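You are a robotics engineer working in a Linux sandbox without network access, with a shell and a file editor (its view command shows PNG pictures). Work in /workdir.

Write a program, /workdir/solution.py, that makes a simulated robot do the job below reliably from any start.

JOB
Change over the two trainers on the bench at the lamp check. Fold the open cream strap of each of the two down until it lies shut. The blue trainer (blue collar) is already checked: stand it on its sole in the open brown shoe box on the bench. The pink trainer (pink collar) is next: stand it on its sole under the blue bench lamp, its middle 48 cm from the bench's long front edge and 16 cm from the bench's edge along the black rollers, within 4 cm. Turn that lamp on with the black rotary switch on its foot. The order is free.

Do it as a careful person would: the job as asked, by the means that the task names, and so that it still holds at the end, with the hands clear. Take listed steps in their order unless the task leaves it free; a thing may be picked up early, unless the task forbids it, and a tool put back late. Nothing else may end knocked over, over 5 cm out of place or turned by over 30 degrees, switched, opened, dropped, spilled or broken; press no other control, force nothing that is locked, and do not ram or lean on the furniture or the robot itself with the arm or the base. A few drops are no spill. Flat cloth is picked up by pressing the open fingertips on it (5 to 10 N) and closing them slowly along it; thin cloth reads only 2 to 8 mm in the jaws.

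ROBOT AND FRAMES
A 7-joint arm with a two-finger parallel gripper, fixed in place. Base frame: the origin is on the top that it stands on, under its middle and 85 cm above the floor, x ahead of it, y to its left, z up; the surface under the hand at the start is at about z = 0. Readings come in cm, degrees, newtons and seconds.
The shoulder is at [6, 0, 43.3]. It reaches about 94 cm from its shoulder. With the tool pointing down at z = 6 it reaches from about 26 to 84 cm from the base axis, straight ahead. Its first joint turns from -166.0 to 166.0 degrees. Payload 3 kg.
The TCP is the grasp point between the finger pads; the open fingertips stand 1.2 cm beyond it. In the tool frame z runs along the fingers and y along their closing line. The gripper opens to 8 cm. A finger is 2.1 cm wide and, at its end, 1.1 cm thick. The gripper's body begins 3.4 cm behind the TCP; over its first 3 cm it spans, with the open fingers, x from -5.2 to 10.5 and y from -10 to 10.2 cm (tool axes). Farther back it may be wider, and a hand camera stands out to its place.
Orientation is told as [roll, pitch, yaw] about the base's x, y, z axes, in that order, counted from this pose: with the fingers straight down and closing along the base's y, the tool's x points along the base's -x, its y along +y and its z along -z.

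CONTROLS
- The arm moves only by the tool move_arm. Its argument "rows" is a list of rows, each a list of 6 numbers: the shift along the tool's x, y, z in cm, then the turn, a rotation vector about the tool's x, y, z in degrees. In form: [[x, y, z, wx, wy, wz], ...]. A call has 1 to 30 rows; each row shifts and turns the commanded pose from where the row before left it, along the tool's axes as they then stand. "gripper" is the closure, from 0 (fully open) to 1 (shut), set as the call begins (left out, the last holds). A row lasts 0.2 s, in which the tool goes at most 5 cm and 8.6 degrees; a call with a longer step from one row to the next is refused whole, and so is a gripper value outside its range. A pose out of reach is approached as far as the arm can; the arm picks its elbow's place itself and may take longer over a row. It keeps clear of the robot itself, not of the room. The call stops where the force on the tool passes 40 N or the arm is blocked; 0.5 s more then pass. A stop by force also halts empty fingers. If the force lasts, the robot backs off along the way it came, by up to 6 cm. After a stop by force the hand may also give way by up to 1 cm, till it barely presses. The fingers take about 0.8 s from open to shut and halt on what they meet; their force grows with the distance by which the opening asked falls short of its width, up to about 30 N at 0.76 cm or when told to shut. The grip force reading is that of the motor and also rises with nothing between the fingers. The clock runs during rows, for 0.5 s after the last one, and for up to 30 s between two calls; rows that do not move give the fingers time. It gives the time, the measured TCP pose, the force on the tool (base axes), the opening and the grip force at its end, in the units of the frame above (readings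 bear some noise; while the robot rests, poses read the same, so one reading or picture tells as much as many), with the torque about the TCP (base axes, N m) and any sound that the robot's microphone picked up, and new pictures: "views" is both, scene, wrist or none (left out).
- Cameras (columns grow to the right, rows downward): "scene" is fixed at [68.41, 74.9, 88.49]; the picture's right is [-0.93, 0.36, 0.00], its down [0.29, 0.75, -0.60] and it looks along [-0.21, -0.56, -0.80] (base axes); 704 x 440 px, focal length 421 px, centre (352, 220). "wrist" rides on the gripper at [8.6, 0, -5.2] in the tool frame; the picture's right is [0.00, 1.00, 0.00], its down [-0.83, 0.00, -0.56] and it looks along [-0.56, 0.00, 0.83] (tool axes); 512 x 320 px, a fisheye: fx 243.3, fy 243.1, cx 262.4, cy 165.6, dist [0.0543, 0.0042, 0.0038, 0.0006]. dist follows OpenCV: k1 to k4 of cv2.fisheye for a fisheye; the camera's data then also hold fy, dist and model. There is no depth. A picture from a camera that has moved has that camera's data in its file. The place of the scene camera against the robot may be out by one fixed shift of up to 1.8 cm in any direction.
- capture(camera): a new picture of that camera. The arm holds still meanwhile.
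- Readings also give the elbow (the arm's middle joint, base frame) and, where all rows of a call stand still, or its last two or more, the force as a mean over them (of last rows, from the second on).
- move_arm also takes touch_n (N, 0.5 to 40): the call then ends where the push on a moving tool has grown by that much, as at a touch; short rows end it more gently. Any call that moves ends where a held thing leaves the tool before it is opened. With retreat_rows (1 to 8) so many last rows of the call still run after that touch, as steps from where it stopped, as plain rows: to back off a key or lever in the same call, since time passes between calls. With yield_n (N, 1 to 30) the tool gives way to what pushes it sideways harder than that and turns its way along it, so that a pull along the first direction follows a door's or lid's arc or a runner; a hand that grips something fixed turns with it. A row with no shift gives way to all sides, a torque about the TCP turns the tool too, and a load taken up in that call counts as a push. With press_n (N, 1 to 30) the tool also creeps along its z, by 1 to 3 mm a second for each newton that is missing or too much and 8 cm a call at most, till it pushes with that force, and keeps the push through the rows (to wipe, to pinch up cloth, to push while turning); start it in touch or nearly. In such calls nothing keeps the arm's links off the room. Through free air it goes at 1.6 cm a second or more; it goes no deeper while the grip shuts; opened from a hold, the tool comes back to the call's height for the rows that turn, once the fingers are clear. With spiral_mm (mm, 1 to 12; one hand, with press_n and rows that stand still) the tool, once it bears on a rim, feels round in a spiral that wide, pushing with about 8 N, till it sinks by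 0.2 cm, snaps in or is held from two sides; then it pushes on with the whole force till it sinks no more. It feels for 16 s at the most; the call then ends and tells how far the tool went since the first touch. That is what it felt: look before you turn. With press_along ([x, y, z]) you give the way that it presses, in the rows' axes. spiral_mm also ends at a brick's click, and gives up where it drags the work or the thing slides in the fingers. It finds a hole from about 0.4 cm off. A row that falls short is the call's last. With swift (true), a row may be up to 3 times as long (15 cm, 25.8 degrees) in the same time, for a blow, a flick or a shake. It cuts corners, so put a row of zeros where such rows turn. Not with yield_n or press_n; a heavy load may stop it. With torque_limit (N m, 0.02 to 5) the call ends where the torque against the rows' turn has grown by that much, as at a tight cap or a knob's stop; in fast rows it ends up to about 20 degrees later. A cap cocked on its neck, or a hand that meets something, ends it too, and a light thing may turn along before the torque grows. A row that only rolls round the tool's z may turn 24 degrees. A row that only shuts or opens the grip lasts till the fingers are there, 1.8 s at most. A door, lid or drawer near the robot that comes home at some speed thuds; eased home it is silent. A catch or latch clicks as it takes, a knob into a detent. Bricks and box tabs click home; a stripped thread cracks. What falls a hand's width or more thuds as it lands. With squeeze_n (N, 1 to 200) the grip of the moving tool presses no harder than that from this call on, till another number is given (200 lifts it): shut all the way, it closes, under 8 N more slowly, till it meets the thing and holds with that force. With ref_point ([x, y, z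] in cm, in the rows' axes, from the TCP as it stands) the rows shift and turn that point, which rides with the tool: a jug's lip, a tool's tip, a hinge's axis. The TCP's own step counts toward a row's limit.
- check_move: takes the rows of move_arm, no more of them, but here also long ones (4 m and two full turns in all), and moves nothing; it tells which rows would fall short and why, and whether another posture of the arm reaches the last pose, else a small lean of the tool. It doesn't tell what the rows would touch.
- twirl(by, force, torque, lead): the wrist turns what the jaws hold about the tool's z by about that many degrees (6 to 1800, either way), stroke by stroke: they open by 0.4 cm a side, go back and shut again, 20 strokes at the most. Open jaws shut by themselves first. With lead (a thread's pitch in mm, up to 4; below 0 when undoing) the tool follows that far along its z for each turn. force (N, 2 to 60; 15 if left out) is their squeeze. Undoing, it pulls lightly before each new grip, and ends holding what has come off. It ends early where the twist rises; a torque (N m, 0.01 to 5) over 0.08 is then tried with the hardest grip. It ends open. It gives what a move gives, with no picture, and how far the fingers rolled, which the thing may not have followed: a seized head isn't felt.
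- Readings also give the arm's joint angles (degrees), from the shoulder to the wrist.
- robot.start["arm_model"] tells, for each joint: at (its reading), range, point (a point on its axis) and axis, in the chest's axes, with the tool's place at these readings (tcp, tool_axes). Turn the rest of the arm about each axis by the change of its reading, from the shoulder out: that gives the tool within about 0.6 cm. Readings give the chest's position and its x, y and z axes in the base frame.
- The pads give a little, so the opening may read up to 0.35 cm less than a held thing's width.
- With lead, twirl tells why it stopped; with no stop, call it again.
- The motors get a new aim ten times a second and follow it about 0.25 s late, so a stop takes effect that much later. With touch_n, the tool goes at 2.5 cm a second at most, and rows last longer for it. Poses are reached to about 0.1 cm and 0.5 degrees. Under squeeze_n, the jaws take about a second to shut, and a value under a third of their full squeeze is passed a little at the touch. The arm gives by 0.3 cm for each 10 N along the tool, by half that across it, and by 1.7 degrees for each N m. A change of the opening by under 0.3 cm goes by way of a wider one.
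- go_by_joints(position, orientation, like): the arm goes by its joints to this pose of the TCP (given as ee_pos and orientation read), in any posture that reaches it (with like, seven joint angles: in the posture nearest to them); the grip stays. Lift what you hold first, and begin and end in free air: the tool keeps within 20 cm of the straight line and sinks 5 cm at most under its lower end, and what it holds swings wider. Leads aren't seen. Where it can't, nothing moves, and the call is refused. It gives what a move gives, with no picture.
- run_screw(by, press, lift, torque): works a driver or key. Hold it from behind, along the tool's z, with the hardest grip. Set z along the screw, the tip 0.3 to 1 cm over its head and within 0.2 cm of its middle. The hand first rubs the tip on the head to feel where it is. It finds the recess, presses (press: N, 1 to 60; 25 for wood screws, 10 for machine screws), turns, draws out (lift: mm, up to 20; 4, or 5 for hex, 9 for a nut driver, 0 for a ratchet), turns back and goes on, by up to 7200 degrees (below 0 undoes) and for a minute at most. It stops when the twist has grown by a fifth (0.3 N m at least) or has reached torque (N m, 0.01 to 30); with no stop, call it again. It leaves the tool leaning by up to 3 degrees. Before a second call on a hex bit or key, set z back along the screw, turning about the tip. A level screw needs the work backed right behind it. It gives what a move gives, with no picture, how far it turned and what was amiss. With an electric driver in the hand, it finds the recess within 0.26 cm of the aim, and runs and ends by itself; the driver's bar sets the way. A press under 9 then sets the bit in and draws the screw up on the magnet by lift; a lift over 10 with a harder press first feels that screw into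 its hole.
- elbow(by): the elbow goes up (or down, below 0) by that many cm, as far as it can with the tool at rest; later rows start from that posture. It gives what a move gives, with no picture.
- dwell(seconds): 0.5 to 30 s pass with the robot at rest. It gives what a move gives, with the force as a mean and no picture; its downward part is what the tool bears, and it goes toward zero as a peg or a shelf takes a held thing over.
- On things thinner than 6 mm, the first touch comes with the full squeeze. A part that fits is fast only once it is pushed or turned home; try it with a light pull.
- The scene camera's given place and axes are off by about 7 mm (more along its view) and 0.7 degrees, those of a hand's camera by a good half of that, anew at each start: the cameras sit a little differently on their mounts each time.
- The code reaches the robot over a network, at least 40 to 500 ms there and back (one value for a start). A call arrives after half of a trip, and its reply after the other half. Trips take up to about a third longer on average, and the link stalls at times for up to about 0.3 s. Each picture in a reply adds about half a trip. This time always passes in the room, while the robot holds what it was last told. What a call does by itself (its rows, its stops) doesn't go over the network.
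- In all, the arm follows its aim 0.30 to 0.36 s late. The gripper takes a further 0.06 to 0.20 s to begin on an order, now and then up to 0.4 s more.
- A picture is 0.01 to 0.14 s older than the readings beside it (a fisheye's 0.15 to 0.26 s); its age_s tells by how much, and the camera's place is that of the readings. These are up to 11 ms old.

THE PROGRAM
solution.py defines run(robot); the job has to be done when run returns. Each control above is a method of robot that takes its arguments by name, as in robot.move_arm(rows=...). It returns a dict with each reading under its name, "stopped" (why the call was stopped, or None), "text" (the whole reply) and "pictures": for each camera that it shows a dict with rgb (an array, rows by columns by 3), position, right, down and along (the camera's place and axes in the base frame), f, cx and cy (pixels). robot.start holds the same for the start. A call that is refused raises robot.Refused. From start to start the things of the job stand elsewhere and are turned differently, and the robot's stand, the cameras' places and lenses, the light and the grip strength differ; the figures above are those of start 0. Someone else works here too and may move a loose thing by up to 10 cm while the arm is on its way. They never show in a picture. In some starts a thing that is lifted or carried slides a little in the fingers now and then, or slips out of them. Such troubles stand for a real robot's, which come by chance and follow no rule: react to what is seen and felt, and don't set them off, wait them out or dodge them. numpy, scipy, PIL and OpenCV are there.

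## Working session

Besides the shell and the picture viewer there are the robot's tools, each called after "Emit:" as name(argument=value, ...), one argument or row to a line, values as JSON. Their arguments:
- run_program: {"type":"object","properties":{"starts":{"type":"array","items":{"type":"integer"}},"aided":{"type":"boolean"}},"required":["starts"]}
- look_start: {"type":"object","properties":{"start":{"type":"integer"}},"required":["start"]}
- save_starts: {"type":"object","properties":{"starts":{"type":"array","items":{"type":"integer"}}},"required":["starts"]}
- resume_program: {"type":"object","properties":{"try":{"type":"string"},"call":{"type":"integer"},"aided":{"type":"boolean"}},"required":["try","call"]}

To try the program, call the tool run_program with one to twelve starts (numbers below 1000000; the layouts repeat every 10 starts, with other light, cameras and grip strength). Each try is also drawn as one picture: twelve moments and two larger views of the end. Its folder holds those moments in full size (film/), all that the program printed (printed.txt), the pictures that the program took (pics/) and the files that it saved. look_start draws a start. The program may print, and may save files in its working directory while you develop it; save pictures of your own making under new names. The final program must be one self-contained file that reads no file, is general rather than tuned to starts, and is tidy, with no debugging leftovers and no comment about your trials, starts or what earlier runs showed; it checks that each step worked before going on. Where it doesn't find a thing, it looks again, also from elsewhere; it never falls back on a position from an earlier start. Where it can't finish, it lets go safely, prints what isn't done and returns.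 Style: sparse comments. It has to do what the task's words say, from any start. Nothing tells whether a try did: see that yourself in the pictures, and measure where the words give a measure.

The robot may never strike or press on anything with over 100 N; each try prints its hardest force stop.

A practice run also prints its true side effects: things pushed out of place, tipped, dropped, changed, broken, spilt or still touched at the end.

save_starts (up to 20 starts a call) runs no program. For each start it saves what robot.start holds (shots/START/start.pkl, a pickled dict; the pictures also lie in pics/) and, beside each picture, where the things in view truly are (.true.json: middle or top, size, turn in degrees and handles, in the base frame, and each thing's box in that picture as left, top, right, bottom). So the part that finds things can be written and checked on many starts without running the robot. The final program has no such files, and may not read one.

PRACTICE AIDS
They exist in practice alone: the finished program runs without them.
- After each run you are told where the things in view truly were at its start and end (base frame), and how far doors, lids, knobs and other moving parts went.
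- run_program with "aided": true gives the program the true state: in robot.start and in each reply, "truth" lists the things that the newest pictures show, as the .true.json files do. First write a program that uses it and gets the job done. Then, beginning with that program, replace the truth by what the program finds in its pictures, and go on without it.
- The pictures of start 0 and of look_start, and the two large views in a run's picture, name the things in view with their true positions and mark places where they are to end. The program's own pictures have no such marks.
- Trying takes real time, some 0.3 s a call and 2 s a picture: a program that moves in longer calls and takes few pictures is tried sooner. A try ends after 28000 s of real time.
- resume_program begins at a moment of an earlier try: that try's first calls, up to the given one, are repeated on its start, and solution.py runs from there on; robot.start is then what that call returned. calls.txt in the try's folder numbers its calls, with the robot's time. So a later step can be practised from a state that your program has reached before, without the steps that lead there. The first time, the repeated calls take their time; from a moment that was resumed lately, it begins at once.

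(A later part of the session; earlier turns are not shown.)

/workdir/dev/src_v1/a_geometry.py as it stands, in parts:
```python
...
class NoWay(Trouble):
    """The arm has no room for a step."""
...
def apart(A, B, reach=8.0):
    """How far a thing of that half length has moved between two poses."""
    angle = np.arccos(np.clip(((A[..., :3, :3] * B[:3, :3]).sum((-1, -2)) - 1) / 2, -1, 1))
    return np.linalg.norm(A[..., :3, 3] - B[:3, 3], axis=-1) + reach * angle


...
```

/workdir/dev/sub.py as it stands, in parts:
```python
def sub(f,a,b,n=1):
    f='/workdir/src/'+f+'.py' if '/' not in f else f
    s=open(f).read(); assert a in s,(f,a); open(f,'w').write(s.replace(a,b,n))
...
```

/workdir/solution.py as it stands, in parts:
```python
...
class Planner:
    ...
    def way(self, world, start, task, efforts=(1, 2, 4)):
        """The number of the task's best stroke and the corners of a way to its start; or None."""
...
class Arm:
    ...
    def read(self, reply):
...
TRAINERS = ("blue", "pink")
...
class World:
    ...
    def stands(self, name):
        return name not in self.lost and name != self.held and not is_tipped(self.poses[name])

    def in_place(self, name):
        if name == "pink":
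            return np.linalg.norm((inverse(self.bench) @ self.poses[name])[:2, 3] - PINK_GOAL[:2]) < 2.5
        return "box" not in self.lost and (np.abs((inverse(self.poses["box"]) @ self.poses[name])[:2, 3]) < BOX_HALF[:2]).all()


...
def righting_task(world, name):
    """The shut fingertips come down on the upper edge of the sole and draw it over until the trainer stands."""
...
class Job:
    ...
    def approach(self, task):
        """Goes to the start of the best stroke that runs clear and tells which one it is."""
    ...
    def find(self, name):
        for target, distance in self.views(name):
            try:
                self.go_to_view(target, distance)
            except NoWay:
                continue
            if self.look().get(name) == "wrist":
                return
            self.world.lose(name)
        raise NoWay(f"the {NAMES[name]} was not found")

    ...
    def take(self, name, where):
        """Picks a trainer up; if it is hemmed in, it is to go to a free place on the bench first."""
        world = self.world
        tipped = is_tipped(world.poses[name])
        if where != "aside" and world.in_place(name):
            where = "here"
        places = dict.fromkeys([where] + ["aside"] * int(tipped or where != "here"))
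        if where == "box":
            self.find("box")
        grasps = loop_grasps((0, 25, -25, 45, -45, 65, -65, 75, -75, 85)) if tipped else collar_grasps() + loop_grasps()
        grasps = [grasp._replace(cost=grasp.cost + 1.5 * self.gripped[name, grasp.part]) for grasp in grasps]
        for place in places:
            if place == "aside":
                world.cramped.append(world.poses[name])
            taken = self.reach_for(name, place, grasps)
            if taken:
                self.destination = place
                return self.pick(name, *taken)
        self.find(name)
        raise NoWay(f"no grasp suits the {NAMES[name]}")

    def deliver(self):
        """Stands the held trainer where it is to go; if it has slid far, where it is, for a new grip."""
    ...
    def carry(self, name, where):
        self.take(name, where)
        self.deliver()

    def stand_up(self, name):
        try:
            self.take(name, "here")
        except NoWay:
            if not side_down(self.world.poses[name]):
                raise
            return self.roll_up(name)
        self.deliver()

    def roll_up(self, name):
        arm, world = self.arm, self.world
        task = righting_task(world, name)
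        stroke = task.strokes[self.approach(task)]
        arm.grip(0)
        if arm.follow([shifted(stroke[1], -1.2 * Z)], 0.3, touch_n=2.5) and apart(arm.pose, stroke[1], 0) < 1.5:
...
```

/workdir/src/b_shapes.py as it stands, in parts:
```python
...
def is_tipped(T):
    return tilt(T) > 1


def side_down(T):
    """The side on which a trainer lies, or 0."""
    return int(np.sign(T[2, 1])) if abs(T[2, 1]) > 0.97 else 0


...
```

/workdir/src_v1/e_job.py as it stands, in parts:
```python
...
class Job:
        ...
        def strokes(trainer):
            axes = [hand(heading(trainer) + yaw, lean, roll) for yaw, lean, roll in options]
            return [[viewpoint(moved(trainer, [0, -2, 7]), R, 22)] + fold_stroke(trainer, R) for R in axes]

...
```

```bash
cd /workdir && cat src/d_world.py && cat src/c_arm.py
```

```text
MOUNT = pose([8.63, 0, -5.13], [[0, -0.827, -0.5621], [1, 0, 0], [0, -0.5621, 0.827]])
FLAT = np.array([2, 2, 0.01, 0.01, 0.01, 12])
TIPPED = np.array([2, 2, 0.3, 3, 3, 12])
LOOSE = np.array([2, 2, 1.2, 15, 15, 12])
TRAINERS = ("blue", "pink")
NAMES = {"blue": "blue trainer", "pink": "pink trainer", "box": "shoe box"}
COLOURS = {"blue": BLUE, "pink": PINK, "box": BROWN}
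HELD = np.array([0.7, 0.4, 0.7, 2, 10, 1.5])
FOUND, KEPT = 0.43, 0.3
NEAR = level(*grid(range(-3, 4), range(-3, 4), range(-16, 17, 8)).T)
COLLAR = np.array([-6.5, 0, 10.5])
# The ways in which a thing may rest, each with the doubt about it.
RESTS = [([resting(0)], FLAT), ([resting(-1), resting(1)], TIPPED),
         ([propped(*angles) for angles in grid((-25, 0, 25), (-25, 0, 25))], LOOSE),
         ([propped(*angles) for angles in grid((-85, -55, 55, 85), (-25, 0, 25))], LOOSE)]


class World:
    """What is known of the bench and the things on it, in the base frame."""

    def __init__(self, arm):
        self.arm = arm
        self.errors = {"scene": np.zeros(6), "wrist": np.zeros(6)}
        self.mount_likeness = 0.0
        self.survey = []
        self.bench = None
        self.poses = {}
        self.lost, self.fallen, self.dropped = set(COLOURS), set(), set()
        self.pressed, self.shut = set(), set()
        self.cramped = []
        self.lit = False
        self.held = self.grasp = self.in_hand = None

    def balls(self, name):
        return TRAINER_BALLS if name in self.shut else np.vstack([TRAINER_BALLS, STRAP_BALLS])

    def riders(self):
        if not self.held:
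            return np.vstack([finger_balls(self.arm.opening), finger_balls(8)])
        return np.vstack([finger_balls(self.grasp.opening), riding_balls(self.in_hand, self.balls(self.held))])

    def hold(self, name, grasp, tool):
        """Notes that a trainer is gripped at that tool pose and lifted."""
        T = self.poses[name]
        self.held, self.in_hand = name, inverse(tool) @ T
        if is_tipped(T):
            self.in_hand = hanging(tool, self.in_hand)
        self.grasp = grasp._replace(pose=inverse(self.in_hand))
        self.poses = {**self.poses, name: footing(lifted(tool, T) @ self.in_hand)}

    def holding(self, name, grasp):
        """The world as it would be with that trainer in the hand."""
        future = copy(self)
        future.hold(name, grasp, self.poses[name] @ grasp.pose)
        return future

    def let_go(self):
        self.poses[self.held], self.held = footing(self.arm.pose @ self.in_hand), None

    def slid(self):
        return apart(inverse(self.in_hand), self.grasp.pose, 1) > 1.1

    def picture(self, camera, data):
        if camera == "wrist" and not self.held and self.mount_likeness < 0.9:
            self.calibrate_hand(data)
        picture = Picture(data, self.errors[camera])
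        if camera == "wrist":
            picture.cover(riding_balls(self.arm.pose, finger_balls(self.arm.opening)))
        else:
            centres, radii = self.arm.chain.balls(self.arm.q[None], self.riders())
            picture.cover(np.column_stack([centres[0], radii + 0.6]))
        return picture

    def calibrate_hand(self, data):
        """Tells from the fingers how the hand camera really sits."""
        picture, spots = Picture(data), fingers_look(self.arm.opening)
        picture.camera = MOUNT
        shifts = grid(*[np.arange(-1.2, 1.21, 0.15)] * 2, np.arange(-1.25, 1.3, 0.25))
        scores = likeness([picture], spots, MOUNT @ pose(-shifts) @ inverse(MOUNT), 0.25)
        guess = np.r_[shifts[np.argmax(scores - 0.05 * (shifts ** 2).sum(1))], 0, 0, 0]

        def tool(x):
            return MOUNT @ inverse(nudge(guess + x)) @ inverse(MOUNT)

        x = fit([(picture, spots, tool)], [0.5] * 3 + [0.2] * 3, (0.2, 0.1, 0.1))
        score = likeness([picture], spots, [tool(x)], 0.15)[0] / 0.89
        if score > max(0.6, self.mount_likeness):
            self.mount_likeness, self.errors["wrist"] = score, guess + x

    def find_bench(self, pictures):
        """Fits the bench, and how the fixed camera really sits, to all pictures so far; tells how well it fits."""
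        self.survey += pictures.items()
        spots = np.concatenate([bench_look(), carried(pose(LAMP_FOOT), lamp_look())])
        seen = [picture for _, picture in self.survey]
        for camera, picture in self.survey:
            picture.camera = picture.given @ nudge(self.errors[camera])
        guesses = [self.bench]
        if self.bench is None:
            poses = inverse(level(*grid(range(-85, -25, 3), range(-66, -10, 3), range(-105, 106, 3)).T))
            guesses = peaks(poses, likeness(seen, bench_look()[::2], poses, 4, 1.0), 6, 10)
        fits = []
        for guess in guesses:
            def bench(x):
                return guess @ pose([-10, -40, 0]) @ level(*x[:3]) @ pose([10, 40, 0])

            def as_seen(camera, picture):
                if camera == "wrist":
                    return bench
                return lambda x: picture.camera @ inverse(picture.given @ nudge(x[3:])) @ bench(x)

            views = [(picture, spots, as_seen(camera, picture)) for camera, picture in self.survey]
            x = fit(views, [5, 5, 5, 1.2, 1.2, 1.2, 0.5, 0.5, 0.5], (5, 4, 3, 2, 1.5, 1, 0.7, 0.5))
            total, count = sum(picture.match(spots, [where(x)], 0.8)[:, 0] for picture, _, where in views)
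            fits.append((total / (count + 0.5 * len(spots)), bench(x), x[3:]))
        score, bench, error = max(fits, key=lambda found: found[0])
        if score > 0.15:
            self.bench, self.errors["scene"] = bench, error
            self.poses["lamp"] = bench @ pose(LAMP_FOOT)
            for camera, picture in self.survey:
                picture.camera = picture.given @ nudge(self.errors[camera])
        return score > 0.15

    def look_of(self, name, T=np.eye(4)):
        if name == "box":
            return box_look()
        colour = COLOURS[name]
        return np.concatenate([trainer_look(colour)] + [strap_look()] * (name in self.shut) + [flank_look(colour)] * int(tilt(T) > 45))

    def places(self, name, rest, picture):
        """The poses on the bench that the colours in the picture leave open for a thing that rests in that way."""
        if name == "box":
            poses, mark = level(*grid(range(-45, 40, 2), range(-60, 4, 2), range(0, 180, 6)).T), 7 * Z
        else:
            poses = level(*grid(np.arange(-50, 35, 1.2), np.arange(-76, 8, 1.2), range(0, 360, 10)).T)
            mark = moved(rest, [0, 3.8 * np.sign(rest[2, 1]), 3.6] if tilt(rest) > 45 else COLLAR)
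        return self.bench @ poses[picture.shows(COLOURS[name], moved(self.bench, poses[:, :3] @ np.r_[mark, 1]))] @ rest

    def is_taken(self, name, T):
        """Whether the other trainer is there; the lamp's light makes pink look blue."""
        return name in TRAINERS and any(apart(T, self.poses[other], 0) < 4.5 for other in set(TRAINERS) - {name} - self.lost)

    def locate(self, name, picture, anywhere):
        """The thing's pose in the picture, or None; it is sought near its last pose first."""
        known, fallen = self.poses.get(name), name in self.fallen
        found, needed = None, FOUND
        if known is not None:
            spots = self.look_of(name, known)
            score, T = settle(picture, spots, known, TIPPED if is_tipped(known) else FLAT)
            found, needed = T if score > KEPT else None, max(FOUND, score + (-0.04 if is_tipped(known) else 0.05))
            if likeness([picture], spots, [T], wary=0.02)[0] > 0.6 and not fallen:
                return found
        for rests, doubt in RESTS if fallen else RESTS[:1]:
            if doubt is LOOSE and (needed > 0.62 or "dist" not in picture.data):
                break
            poses = np.vstack([self.places(name, rest, picture) for rest in rests]) if anywhere or fallen else known @ NEAR
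            score, T = search(picture, self.look_of(name, rests[0]), poses, doubt)
            if score - 0.08 * (doubt is LOOSE) > needed and not self.is_taken(name, T):
                flipped = name == "box" and known is not None and T[:3, 0] @ known[:3, 0] < 0
                found, needed = T @ level(0, 0, 180 * flipped), score - 0.08 * (doubt is LOOSE)
        return footing(found) if found is not None and tilt(found) < 6 else found

    def update(self, pictures):
        """Finds the things anew and tells which camera saw each; the hand camera is the more exact one."""
        seen = {}
        for camera, picture in pictures.items():
            for name in COLOURS:
                found = None if name == self.held else self.locate(name, picture, name not in seen)
                if found is not None:
                    seen[name] = camera
                    if camera == "wrist" or name in self.lost or apart(found, self.poses[name]) > 2:
                        self.poses[name] = found
        self.lost -= {name for name, camera in seen.items() if camera == "wrist" or name not in self.fallen}
        return seen

    def lose(self, name):
        self.lost.add(name)
        self.fallen |= {name} & set(TRAINERS)

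    def fit_hold(self, picture):
        """Finds how the trainer sits in the fingers."""
        spots, tool = self.look_of(self.held), self.arm.pose
        turns = [turn(Y, angle) for angle in (0, -10, 10, -22, 22)]
        guesses = np.array([tool @ pose([0, 0, 0], R) @ self.in_hand for R in turns])
        score, T = max((settle(picture, spots, guess, HELD, tool) for guess in guesses),
                       key=lambda found: found[0] - 0.05 * apart(found[1], guesses[0]))
        if score > KEPT:
            self.in_hand = inverse(tool) @ T
        self.poses[self.held] = footing(tool @ self.in_hand)

    def fit_lamp(self, picture):
        score, T = settle(picture, lamp_look(), self.bench @ pose(LAMP_FOOT), FLAT * [0.4, 0.4, 1, 1, 1, 0.1])
        if score > KEPT:
            self.poses["lamp"] = T

    def strap_likeness(self, name, picture):
        return likeness([picture], strap_look(), [self.poses[name]], 0.6)[0]

    def glow(self, pictures):
        """The share of the bench under the lamp that the pictures show in violet light."""
        points = moved(self.poses["lamp"], grid(range(-10, 11, 2), range(12, 33, 2), [0]))
        violet = count = 0
        for picture in pictures.values():
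            cells = picture.cells(picture.pixels(moved(inverse(picture.camera), points)))
            violet += picture.maps[VIOLET].take(cells) @ picture.free.take(cells)
            count += picture.free.take(cells).sum()
        return violet / (count + 10)

    def obstacles(self, without=None):
        parts = [placed(self.bench, BENCH)]
        for name, T in self.poses.items():
            if name in (without, self.held):
                continue
            shape = {"lamp": LAMP, "box": BOX}.get(name) or TRAINER + OPEN_STRAP * (name not in self.shut)
            parts.append(columns_round(T, self.balls(name)) if is_tipped(T) else placed(T, shape))
        if self.lost:
            parts.append(placed(self.bench, [block((-42, 40), (-66, 6), (0, BOX_HEIGHT))]))
        return np.vstack(parts)

    def around(self, name):
        """What the hand has to keep clear of when it takes a trainer."""
        T = self.poses[name]
        strap = columns_round(T, STRAP_BALLS) if is_tipped(T) else placed(T, OPEN_STRAP)
        return np.vstack([self.obstacles(name)] + [strap] * (name not in self.shut))

    def stands(self, name):
        return name not in self.lost and name != self.held and not is_tipped(self.poses[name])

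    def in_place(self, name):
        if name == "pink":
            return np.linalg.norm((inverse(self.bench) @ self.poses[name])[:2, 3] - PINK_GOAL[:2]) < 2.5
        return "box" not in self.lost and (np.abs((inverse(self.poses["box"]) @ self.poses[name])[:2, 3]) < BOX_HALF[:2]).all()


# ---------------------------------------------------------------- planning

class Chain:
    """The arm's kinematics, for many postures at once."""

    def __init__(self, start):
        model = start["arm_model"]
        chest, axes = np.array(start["chest position"]), np.array(start["chest axes"])
        self.at = np.array(model["at"])
        self.low, self.high = (np.array(model["range"]) + [5, -5]).T
        self.points = np.array(model["point"]) @ axes + chest
        self.axes = np.array(model["axis"]) @ axes
        self.tcp = np.array(model["tcp"]) @ axes + chest
        self.tool = (np.array(model["tool_axes"]) @ axes).T

    def forward(self, q):
        R, t = np.tile(np.eye(3), (len(q), 1, 1)), np.zeros((len(q), 3))
        points, axes = [], []
        for i in range(7):
            points.append(R @ self.points[i] + t)
            axes.append(R @ self.axes[i])
            R = R @ turn(self.axes[i], q[:, i] - self.at[i])
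            t = points[-1] - R @ self.points[i]
        return R @ self.tcp + t, R @ self.tool, np.stack(points, 1), np.stack(axes, 1)

    def solve(self, targets, q, rounds):
        for _ in range(rounds):
            tcp, tool, points, axes = self.forward(q)
            twist = Rotation.from_matrix(targets[:, :3, :3] @ tool.transpose(0, 2, 1)).as_rotvec()
            error = np.hstack([(targets[:, :3, 3] - tcp) / 30, twist])
            J = np.concatenate([np.cross(axes, tcp[:, None] - points) / 30, axes], 2)
            step = (J @ np.linalg.solve(J.transpose(0, 2, 1) @ J + 1e-3 * np.eye(6), error[..., None]))[..., 0]
            step /= np.maximum(1, 2 * np.abs(step).max(1, keepdims=True))
            q = np.clip(q + np.degrees(step), self.low, self.high)
        return q, np.linalg.norm(error, axis=1) < 4e-3

    def seeds(self, targets, random):
        n = len(targets)
        wrist = targets[:, :3, 3] - 20 * targets[:, :3, 2] - self.points[0]
        bearing = np.degrees(np.arctan2(wrist[:, 1], wrist[:, 0]))
        yaw = np.degrees(np.arctan2(-targets[:, 0, 1], targets[:, 1, 1]))
        swing = random.normal(0, 40, n)
        roll = np.where(random.random(n) < 0.35, random.uniform(-150, 150, n), random.normal(0, 25, n))
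        last = wrap(bearing - yaw - roll + 45 + random.normal(0, 25, n)) - 45
        q = np.column_stack([bearing + swing, random.uniform(-35, 55, n), random.normal(-swing, 20),
                             np.full(n, 125), roll, np.full(n, 45), last])
        return np.clip(q, self.low, self.high)

    def balls(self, q, extra):
        """Centres and radii of balls that cover the arm, the hand and the extra balls that ride on the tool."""
        tcp, tool, points, axes = self.forward(q)
        shoulder, upper, elbow, wrist = (points[:, i] for i in (1, 2, 3, 5))
        hinge, forearm, side = axes[:, 3], axes[:, 4], axes[:, 5]
        last = points[:, 6] - wrist
        outward = unit(last - tool[..., 2] * (last * tool[..., 2]).sum(1, keepdims=True))
        riders = np.vstack([HAND_BALLS, extra])
        centres = [shoulder[:, None] + np.array([[0.3], [0.55], [0.8]]) * (upper - shoulder)[:, None],
                   elbow[:, None] + np.array([[-5], [5]]) * hinge[:, None],
                   wrist[:, None] + FOREARM_BALLS[:, :2] @ np.stack([forearm, side], 1),
                   wrist[:, None] + WRIST_BALLS[:, :3] @ np.stack([outward, tool[..., 2], side], 1),
                   tcp[:, None] + riders[:, :3] @ tool.transpose(0, 2, 1)]
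        radii = np.r_[[6.8] * 5, FOREARM_BALLS[:, 2], WRIST_BALLS[:, 3], riders[:, 3]]
        return np.hstack(centres), radii.astype(np.float32)

    def clearance(self, q, prisms, extra):
        """For each posture: the room from each prism, from the bench top and from the robot itself."""
        centres, radii = self.balls(q, extra)
        outer, outer_radii = centres[:, 11:], radii[11:]
        own = np.linalg.norm(outer[:, :, None] - centres[:, None, :2], axis=3).min(2) - outer_radii - 8
        return np.column_stack([gaps(centres, radii, np.vstack([prisms, STAND])), (centres[..., 2] - radii).min(1) + 1,
                                gaps(outer, outer_radii, TRUNK) - 1, own.min(1)])

    def strain(self, q):
        """A cost for postures near a joint's end, with a straight wrist or with the elbow far out."""
        near_end = np.maximum(0, 15 - np.minimum(q - self.low, self.high - q)).sum(1)
        return 0.12 * near_end + 0.08 * np.maximum(0, 15 - q[:, 5]) + 0.01 * np.abs(q[:, [2, 4]]).sum(1)


# Strokes are equally long lists of tool poses. The arm and the extra balls need some room from the prisms.
Task = namedtuple("Task", "strokes costs prisms extra need")


class Planner:
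    WEIGHTS = np.array([1, 1, 0.8, 0.8, 0.5, 0.5, 0.35])

    def __init__(self, chain):
        self.chain = chain
        self.random = np.random.default_rng(0)
        self.known = np.zeros((0, 7))
        self.margin = 2.2
        self.variety = 0

    def widen(self):
        self.margin = min(self.margin + 0.6, 4)
        self.known = np.zeros((0, 7))

    def postures(self, task, start, effort=1):
        """Postures from which the task's strokes run clear: for each the stroke's number, the posture and a cost."""
        strokes, prisms, extra, need = np.array(task.strokes), task.prisms, task.extra, task.need
        index = np.repeat(np.arange(len(strokes)), 14 * effort)
        if not len(index):
            return index, np.zeros((0, 7)), np.zeros(0)
        seeds = self.chain.seeds(strokes[index, 0], self.random)
        seeds[::14 * effort] = start
        first, good = self.chain.solve(strokes[index, 0], seeds, 25)
        q, room, strain = first, np.full(len(index), np.inf), np.zeros(len(index))
        for k in range(strokes.shape[1]):
            index, first, q, room, strain = (a[good] for a in (index, first, q, room, strain))
            if not len(index):
                return index, first, strain
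            before = q
            q, good = self.chain.solve(strokes[index, k], q, 5)
            room = np.minimum(room, self.chain.clearance(q, prisms, extra).min(1))
            strain = np.maximum(strain, self.chain.strain(q))
            good &= (room > need) & (np.abs(q - before).max(1) < 30)
        costs = task.costs + self.variety * self.random.random(len(strokes))
        cost = costs[index] + strain + (1.2 + self.variety) * np.maximum(0, need + 2.5 - room)
        return index[good], first[good], cost[good]

    def distance(self, a, b):
        return np.linalg.norm((a - b) * self.WEIGHTS, axis=-1)

    def varied(self, q, cost, number):
        """The cheapest postures that differ from each other."""
        chosen = []
        for k in np.argsort(cost):
            if len(chosen) < number and cost[k] < cost.min() + number and (self.distance(q[chosen], q[k]) > 20).all():
                chosen.append(k)
        return chosen

    def waypoints(self, world, ends, n):
        """Postures near the ends of a route, between them and in the open space over the bench."""
        chain, random = self.chain, self.random
        own = ends[np.where(random.random(n) < 0.4, 0, random.integers(1, len(ends), n))]
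        between = ends[0] + random.random((n, 1)) * (ends[random.integers(1, len(ends), n)] - ends[0])
        seeds = np.vstack([own, between, between])
        shaken = seeds + random.normal(0, 1, seeds.shape) * random.uniform(3, 22, (3 * n, 1))
        tcp, tool = chain.forward(seeds)[:2]
        near = pose(tcp + random.normal([0, 0, 0.6], 1, tcp.shape) * random.uniform(2, 12, (3 * n, 1)),
                    turn(Z, random.normal(0, 15, 3 * n)) @ tool)
        far = world.bench @ level(*random.uniform([-34, -52, 0, 2], [14, -8, 360, 22], (n, 4)).T)
        if world.held:
            T = near @ world.in_hand
            heights = np.where(random.random(3 * n) < 0.5, np.maximum(T[:, 2, 3], 2), random.uniform(2, 6, 3 * n))
            near, far = (P @ inverse(world.in_hand) for P in (level(*T[:, :2, 3].T, heading(T), heights), far))
        else:
            lean = turn(X, random.normal(0, 18, n)) @ turn(Y, random.normal(0, 18, n))
            far = far @ pose(np.tile(16 * Z, (n, 1)), lean @ FINGERS_DOWN)
        solved, found = chain.solve(np.vstack([near, far]), np.vstack([seeds, chain.seeds(far, random)]), 20)
        return np.vstack([solved[found], np.clip(shaken[:2 * n], chain.low, chain.high)])

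    def carriage(self, world, q):
        """How near the front edge, how high and how tilted the hand's load is."""
        T = inverse(world.bench) @ pose(*self.chain.forward(q)[:2]) @ (world.in_hand if world.held else np.eye(4))
        return np.column_stack([T[:, 1:3, 3], tilt(T)])

    def route(self, world, start, goals, costs, effort):
        """The goal that is best to go to, and the corners of a clear way there in joint space; or None."""
        ends, prisms, extra = np.vstack([start, goals]), world.obstacles(), world.riders()
        end_room = self.chain.clearance(ends, prisms, extra)
        limits = np.vstack([self.carriage(world, ends), [-14, 0, 0] if world.held else [0, 52, 180]]).max(0)
        limits += [3, 4 * effort, 8 + 4 * effort]

        def spare(q):
            leaving = (end_room - 0.25 + 0.04 * self.distance(q[:, None], ends)[..., None]).min(1)
            room = (self.chain.clearance(q, prisms, extra) - np.minimum(self.margin, leaving)).min(1)
            return np.where((self.carriage(world, q) < limits).all(1), room, -1)

        def line_clear(a, b):
            return spare(np.linspace(a, b, int(self.distance(a, b) / 1.5) + 3)[1:-1]).min() > 0

        if self.distance(start, goals[0]) < 45 and line_clear(start, goals[0]):
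            return 0, [goals[0]]
        nodes = self.waypoints(world, ends, 110 * effort)
        known = self.known[spare(self.known) > 0] if len(self.known) else self.known
        nodes = np.vstack([ends, known, nodes[spare(nodes) > 0]])
        lengths = cdist(nodes * self.WEIGHTS, nodes * self.WEIGHTS)
        ranks = lengths.argsort(1).argsort(1)
        linked = (ranks < 7) | (self.random.random(ranks.shape) * ranks < 2.5)
        linked[:len(ends)] |= ranks[:len(ends)] < 80
        linked[:len(ends), :len(ends) + len(known)] = True
        linked[:len(ends) + len(known)] |= np.eye(len(ends) + len(known), len(nodes), 1, bool)
        i, j = np.nonzero(np.triu(linked | linked.T, 1))
        room = np.full(len(i), np.inf)
        for share in (0.5, 0.2, 0.8):
            k = np.flatnonzero(room > 0)
            room[k] = np.minimum(room[k], spare(nodes[i[k]] + share * (nodes[j[k]] - nodes[i[k]])))
        weights = np.zeros_like(lengths)
        weights[i, j] = (room > 0) * (lengths[i, j] + 15) * (1 + 0.25 * np.clip(3 - room, 0, 3))
        if world.held:
            weights[i, j] *= 1 + self.carriage(world, (nodes[i] + nodes[j]) / 2)[:, 1] / 8
        checked = set()
        for _ in range(150):
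            total, before = dijkstra(csr_matrix(weights), directed=False, indices=0, return_predecessors=True)
            way = [1 + np.argmin(costs + 0.015 * total[1:len(ends)])]
            if np.isinf(total[way[0]]):
                break
            while way[0]:
                way.insert(0, before[way[0]])
            for a, b in set(zip(way, way[1:])) - checked:
                if line_clear(nodes[a], nodes[b]):
                    checked.add((a, b))
                else:
                    weights[a, b] = weights[b, a] = 0
            if checked.issuperset(zip(way, way[1:])):
                self.known = np.vstack([self.known[-30:], nodes[way]])
                return way[-1] - 1, list(nodes[way[1:]])
        return None

    def way(self, world, start, task, efforts=(1, 2, 4)):
        """The number of the task's best stroke and the corners of a way to its start; or None."""
        for effort in efforts:
            index, q, cost = self.postures(task, start, effort)
            if len(index):
                cost += 50 * (self.chain.clearance(q, world.obstacles(), world.riders()).min(1) < 0.3)
                best = self.varied(q, cost + 0.015 * self.distance(q, start), 5 * effort)
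                found = self.route(world, start, q[best], cost[best], effort)
                if found:
                    return index[best[found[0]]], found[1]
            elif effort > 1:
                break
        return None


# ---------------------------------------------------------------- the arm

class Arm:
    def __init__(self, robot):
        self.robot = robot
        self.chain = Chain(robot.start)
        self.sounds = ""
        self.read(robot.start)

    def read(self, reply):
        self.reply = reply
        self.q = np.array(reply["joint angles"], float)
        self.opening, self.force = reply["grip_width"], np.linalg.norm(reply["ft_force"])
        rotation = Rotation.from_euler("xyz", reply["orientation"], degrees=True).as_matrix()
        self.pose = pose(reply["ee_pos"], rotation @ FINGERS_DOWN)
        self.sounds += " " + str(reply.get("heard") or "")
        return reply["stopped"]

    def follow(self, poses, step=2.0, **options):
        """Moves the tool along straight lines; tells why it stopped early, if it did."""
        rows, at = [], self.pose
        for target in poses:
            twist = Rotation.from_matrix(at[:3, :3].T @ target[:3, :3]).as_rotvec()
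            shift = target[:3, 3] - at[:3, 3]
            n = int(max(np.linalg.norm(shift) / step, np.degrees(np.linalg.norm(twist)) / 4)) + 1
            for k in range(n):
                axes = at[:3, :3] @ Rotation.from_rotvec(twist * k / n).as_matrix()
                rows.append(np.r_[axes.T @ shift / n, np.degrees(twist) / n].tolist())
            at = target
        for i in range(0, len(rows), 30):
            stopped = self.read(self.robot.move_arm(rows=rows[i:i + 30], **options))
            if stopped:
                return stopped
        return None

    def push(self, poses, step, limit):
        """Goes from pose to pose till something clicks or resists; tells whether it met no resistance."""
        self.sounds = ""
        for place in poses:
            self.follow([place], step, touch_n=10)
            if self.force > limit or "click" in self.sounds:
                break
        return self.force <= limit

    def shift(self, by, **options):
        return self.follow([shifted(self.pose, by)], **options)

    def swing(self, q):
        tcp, tool = self.chain.forward(q[None])[:2]
        angles = Rotation.from_matrix(tool[0] @ FINGERS_DOWN).as_euler("xyz", degrees=True)
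        return self.read(self.robot.go_by_joints(position=tcp[0].tolist(), orientation=angles.tolist(), like=q.tolist()))

    def grip(self, opening):
        return self.read(self.robot.move_arm(rows=[[0] * 6], gripper=1 - opening / 8))
```

```bash
cd /workdir && cat dev/sub.py && python - <<'EOF'
exec(open('dev/sub.py').read())
sub('e_job','''        tipped = is_tipped(world.poses[name])
        if where != "aside" and world.in_place(name):
            where = "here"
        places = dict.fromkeys([where] + ["aside"] * int(tipped or where != "here"))
        if where == "box":
''','''        tipped, there = bool(is_tipped(world.poses[name])), bool(where != "aside" and world.in_place(name))
        places = dict.fromkeys(["here"] * there + [where] + ["aside"] * (tipped or not there))
        if where == "box":
''')
sub('e_job','''        except NoWay:
            nearest = min(TRAINERS, key=lambda name: apart(world.poses[name], expected, 0))
            if apart(world.poses[nearest], expected, 0) > 36:
                raise
            return self.carry(nearest, "aside")
''','''        except NoWay:
            return self.make_room("lamp", 36)
''')
sub('e_job','''    def stand_up(self, name):
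        try:
            self.take(name, "here")
        except NoWay:
            if not side_down(self.world.poses[name]):
                raise
            return self.roll_up(name)
        self.deliver()

    def roll_up(self, name):
        arm, world = self.arm, self.world
        task = righting_task(world, name)
        stroke = task.strokes[self.approach(task)]
''','''    def make_room(self, name, within):
        """Carries the trainer that stands nearest to a thing out of the way."""
        poses = self.world.poses
        others = [(apart(poses[other], poses[name], 0), other) for other in TRAINERS if self.world.stands(other)]
        distance, nearest = min(others, default=(np.inf, None))
        if distance > within:
            raise NoWay("the arm found no clear way")
        self.carry(nearest, "aside")

    def stand_up(self, name):
        try:
            self.take(name, "here")
        except NoWay:
            return self.roll_up(name) if side_down(self.world.poses[name]) else self.make_room(name, 26)
        self.deliver()

    def roll_up(self, name):
        arm, world = self.arm, self.world
        task = righting_task(world, name)
        try:
            stroke = task.strokes[self.approach(task)]
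        except NoWay:
            return self.make_room(name, 26)
''')
EOF
dev/build && awk 'length>130 {print FILENAME": "FNR": "length}' solution.py; cat src/a_geometry.py src/b_shapes.py
```

```text
def sub(f,a,b,n=1):
    f='/workdir/src/'+f+'.py' if '/' not in f else f
    s=open(f).read(); assert a in s,(f,a); open(f,'w').write(s.replace(a,b,n))
def between(f,a,b,new):
    f='/workdir/src/'+f+'.py'; s=open(f).read(); i=s.index(a); j=s.index(b,i) if b else len(s); open(f,'w').write(s[:i]+new+s[j:])
solution.py: 943: 135
"""Changes over two trainers at the lamp check. Lengths are in cm, angles in degrees."""
from collections import Counter, namedtuple
from copy import copy
from functools import partial

import cv2
import numpy as np
from scipy.interpolate import CubicSpline
from scipy.ndimage import map_coordinates
from scipy.sparse import csr_matrix
from scipy.sparse.csgraph import dijkstra
from scipy.spatial.distance import cdist
from scipy.spatial.transform import Rotation

X, Y, Z = np.eye(3)
FINGERS_DOWN = np.diag([-1.0, 1.0, -1.0])


class Trouble(Exception):
    """A step did not work."""


class NoWay(Trouble):
    """The arm has no room for a step."""


# ---------------------------------------------------------------- geometry

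def unit(v):
    return v / np.linalg.norm(v, axis=-1, keepdims=True)


def wrap(angle):
    return (angle + 180) % 360 - 180


def turn(axis, degrees):
    k = np.cross(np.eye(3), unit(np.asarray(axis, float)))
    t = np.radians(np.asarray(degrees, float))[..., None, None]
    return np.eye(3) + np.sin(t) * k + (1 - np.cos(t)) * (k @ k)


def pose(place, rotation=np.eye(3)):
    T = np.tile(np.eye(4), np.shape(place)[:-1] + (1, 1))
    T[..., :3, :3], T[..., :3, 3] = rotation, place
    return T


def level(x, y, yaw, z=0.0):
    return pose(np.stack(np.broadcast_arrays(x, y, z, yaw)[:3], -1), turn(Z, yaw))


def nudge(x):
    """The pose of a small shift and turn, given as six numbers."""
    return pose(x[:3], Rotation.from_rotvec(np.radians(x[3:6])).as_matrix())


def shifted(T, by):
    return pose(T[:3, 3] + by, T[:3, :3])


def moved(T, points):
    return np.asarray(points, float) @ T[:3, :3].T + T[:3, 3]


def inverse(T):
    return np.linalg.inv(T)


def heading(T):
    return np.degrees(np.arctan2(T[..., 1, 0], T[..., 0, 0]))


def footing(T):
    return level(*T[:2, 3], heading(T))


def tilt(T):
    return np.degrees(np.arccos(np.clip(T[..., 2, 2], -1, 1)))


def apart(A, B, reach=8.0):
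    """How far a thing of that half length has moved between two poses."""
    angle = np.arccos(np.clip(((A[..., :3, :3] * B[:3, :3]).sum((-1, -2)) - 1) / 2, -1, 1))
    return np.linalg.norm(A[..., :3, 3] - B[:3, 3], axis=-1) + reach * angle


def hand(yaw, lean=0.0, roll=0.0):
    """Tool axes: fingers down, camera toward yaw, the wrist leaning away from the camera."""
    return turn(Z, yaw + 180) @ turn(Y, lean) @ turn(X, roll) @ FINGERS_DOWN


def grid(*ranges):
    return np.stack(np.meshgrid(*ranges, indexing="ij"), -1).reshape(-1, len(ranges)).astype(float)


def block(x, y, z, rounding=0.0):
    """An upright prism from its spans: middle x, y, heading, half sizes, rounding, bottom, top."""
    return [np.mean(x), np.mean(y), 0, np.ptp(x) / 2 - rounding, np.ptp(y) / 2 - rounding, rounding, *z]


def column(x, y, radius, z):
    return [x, y, 0, 0, 0, radius, *z]


def placed(T, prisms):
    prisms = np.array(prisms, float)
    prisms[:, :2] = moved(T, prisms[:, :3] * [1, 1, 0])[:, :2]
    prisms[:, 2] += heading(T)
    return prisms


def gaps(centres, radii, prisms):
    """The least distance from each set of balls to each prism."""
    least = []
    x, y, z = np.moveaxis(centres.astype(np.float32), -1, 0).copy()
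    for cx, cy, yaw, hx, hy, rounding, low, high in np.asarray(prisms).tolist():
        c, s = float(np.cos(np.radians(yaw))), float(np.sin(np.radians(yaw)))
        u = np.abs(c * (x - cx) + s * (y - cy)) - hx
        v = np.abs(c * (y - cy) - s * (x - cx)) - hy
        side = np.sqrt(np.maximum(u, 0) ** 2 + np.maximum(v, 0) ** 2) + np.minimum(np.maximum(u, v), 0) - rounding
        over = np.maximum(low - z, z - high)
        d = np.sqrt(np.maximum(side, 0) ** 2 + np.maximum(over, 0) ** 2) + np.minimum(np.maximum(side, over), 0)
        least.append((d - radii).min(-1))
    return np.stack(least, -1)


def room_for(balls, poses, prisms):
    """The least distance from the prisms of balls that ride on each pose."""
    centres = balls[:, :3] @ np.swapaxes(poses[..., :3, :3], -1, -2) + poses[..., None, :3, 3]
    return gaps(centres, balls[:, 3], prisms).min(-1)


# ---------------------------------------------------------------- shapes of the things

# Bench frame: the origin is the corner of the front edge and the edge along the rollers,
# x points across the rollers and y out over the front edge.
PINK_GOAL = np.array([-16.0, -48.0, 0.0])
LAMP_FOOT = np.array([-15.5, -72.0, 0.0])
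BENCH = [
    block((-200, 200), (-120, -86), (0, 200)),      # wall
    block((29, 200), (-86, -25), (0, 120)),         # dryer
    block((7.7, 31), (-43, -26.7), (26.5, 56)),     # control cabinet
    block((9, 21), (-27, -23.3), (31.5, 45)),       # its knobs
    block((0, 30), (-86, -28), (0, 0.6)),           # rollers
    block((0.4, 3.8), (-29.3, -27.5), (0, 5.3)),    # roller stop
    column(-5, -68, 3.1, (0, 15.3)),                # water bottle
    column(-5, -78, 4.5, (0, 9)),                   # tin
    column(-32.5, -69, 3.6, (0, 5.2)),              # cup
    block((-62, -29), (-86, -73), (0, 22)),         # bottles
    block((-62, -35), (-73, -57), (0, 3)),          # small tools
]
# Lamp frame: the origin is on the bench under the switch plate.
LAMP = [
    block((-4.7, 4.7), (-10, 0), (0, 8.7)),
    column(0, -6.3, 1.1, (0, 47)),
    block((-1.1, 1.1), (-6, 22), (45, 47.3)),
    column(0, 21.7, 4.4, (39.8, 48)),
]
KNOB = np.array([0.0, 0.0, 4.3])

BOX_HALF = np.array([14.0, 11.75, 7.5])
BOX_HEIGHT, BOX_FLOOR = 15.0, 0.4
BOX = [block((s * 13.7, s * 15), (-12.7, 12.7), (0, BOX_HEIGHT)) for s in (-1, 1)] + \
      [block((-15, 15), (s * 11.45, s * 12.7), (0, BOX_HEIGHT)) for s in (-1, 1)]

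# Trainer frame: the origin is under its middle, x points to the toe.
TRAINER = [block((-11.8, 11.8), (-4.9, 4.9), (0, 6), 3.5),
           block((-11.5, 5), (-3.9, 3.9), (0, 8.5), 2.5),
           block((-11.8, 1), (-3.4, 3.4), (0, 11.2), 2.2),
           block((-3.8, -1), (-1.5, 1.5), (0, 13.3), 1.0)]
TRAINER_CORE = [block((-10.9, -2.1), (-2.2, 2.2), (0, 12.5), 1.5), block((-10.9, 10.9), (-3.9, 3.9), (0, 6.9), 0.5)]
OPEN_STRAP = [block((-3, 1.5), (-8, -3), (6, 10), 1.0), block((-1.5, 3.2), (-8.7, -4.9), (9, 13.4), 1.0)]
TRAINER_BALLS = np.array([[-8.1, 0, 3.6, 3.6], [-4, 0, 4.2, 4.2], [0, 0, 4.4, 4.4], [4, -1.2, 3.6, 3.6],
                          [4, 1.2, 3.6, 3.6], [8.5, 0, 3.3, 3.3], [-8.5, 0, 9, 3.2], [-2, 0, 9, 3.5]])
STRAP_BALLS = np.array([[-0.8, -6, 9, 2.5], [1.3, -6.8, 11.5, 2.1]])
WORKING_ROOM = np.array([[0, -11, 14, 4], [0, -10, 38, 8], [-2, 0, 38, 10], [-5, 0, 19, 10]])
LOOP = pose([-1.9, 0, 12.8], turn(Y, -15))
MIDDLE = np.array([-1.0, 0.0, 5.0])
HINGE = np.array([-2.1, -3.44, 7.6])
HINGE_AXIS = np.array([0.777, 0.0, -0.63])
STRAP_UP = np.cross(HINGE_AXIS, Y)
STRAP_RADIUS, STRAP_OPEN = 3.6, 110

STAND = [block((-22, 16.5), (-14, 24.5), (0, 10.5)), column(-17, 18, 4.5, (0, 200))]
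TRUNK = [column(6, 0, 8, (0, 50)), block((-10, 14), (-10, 10), (0, 24), 6)]
TOO_NEAR = column(0, 0, 30, (0, 15))
HAND_BALLS = np.vstack([
    grid((-1, 1), np.linspace(-9, 9, 9), (-4.6, -6.7, -8.8), [1.2]),
    grid([-4], (-1, 1), (-4.6, -6.6, -8.6), [1.5]),
    [[8.9, 0, -5.9, 2.4], [6, 0, -7.5, 2], [3.5, 0, -9, 2], [0, -5.6, -12.5, 3], [0, 7, -11.5, 1.8],
     [0, 0, -13.5, 4.7], [0, 0, -17, 4.7], [0, 0, -21, 4.9], [0, 0, -24.7, 4.7]]])
# Along the forearm from the wrist, along the wrist's axis, radius.
FOREARM_BALLS = np.array([[-33, 0, 6.3], [-27, 0, 6], [-21.5, 0, 6], [-16, 0, 5.9], [-10, 0.5, 5.7], [-19, 4.5, 5.2],
                          [-14, 7, 4.5], [-7, 8.4, 5], [0, 8.1, 6.3], [0, 2.5, 5.6]])
# From the wrist toward the last joint, along the tool, along the wrist's axis, radius.
WRIST_BALLS = np.array([[0, 0, -3.4, 3], [0, -3, -3.6, 2.5], [-2.8, -1, -3.6, 2.5], [-2, 2.3, -3.6, 2.5], [2, 2, -3, 2.8],
                        [3.2, -1, -3, 2.8], [3.7, -4, -2.8, 2.8], [3.7, -4, 1.5, 2.8], [7.3, -6.2, -1.7, 2.5],
                        [7.3, -6.2, 1.7, 2.5], [10.4, -6.2, -1.6, 2.5], [10.4, -6.2, 1.6, 2.5]])


def resting(side, share=1.0):
    """A trainer that is rolled over the edge of its sole by that share of the way to lying; side 0 is standing."""
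    rotation = turn(Y, -3.4 * share * abs(side)) @ turn(X, 96 * share * side)
    return pose(0.3 * abs(side) * Z + rotation @ (4.5 * side * Y), rotation)


def propped(roll, pitch):
    """A trainer that touches the bench and leans on something at these angles."""
    T = pose([0, 0, 0], turn(Y, pitch) @ turn(X, roll))
    balls = riding_balls(T, TRAINER_BALLS)
    return shifted(T, (balls[:, 3] - balls[:, 2]).max() * Z)


def is_tipped(T):
    return tilt(T) > 1


def side_down(T):
    """The side on which a trainer lies, or 0."""
    return int(np.sign(T[2, 1])) if abs(T[2, 1]) > 0.97 else 0


def lifted(tool, T):
    """Where the tool goes to take a trainer at that pose off the bench; a tipped one has to hang by its loop."""
    if not is_tipped(T):
        return shifted(tool, 1.5 * Z)
    return pose([*moved(T, MIDDLE)[:2], max(15.5, tool[2, 3] + 3)], tool[:3, :3])


def hanging(tool, in_hand):
    """How a trainer sits in the fingers once it has swung round its loop as far as their friction lets it."""
    loop, middle = moved(in_hand, [LOOP[:3, 3], MIDDLE])
    angle = wrap(np.degrees(np.arctan2(-tool[2, 0], -tool[2, 2]) - np.arctan2(*(middle - loop)[[0, 2]])))
    return pose(loop, turn(Y, angle - np.clip(angle, -20, 20))) @ pose(-loop) @ in_hand


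def finger_balls(opening):
    return np.array([[0, side * (opening / 2 + out), z, 1.0] for side in (-1, 1)
                     for out, z in ((0.2, 0.2), (0.6, -1.3), (1.6, -2.8))])


def riding_balls(T, balls):
    return np.column_stack([moved(T, balls[:, :3]), balls[:, 3]])


def columns_round(T, balls):
    return [column(x, y, radius + 0.8, (0, z + radius + 0.8)) for x, y, z, radius in riding_balls(T, balls)]
```

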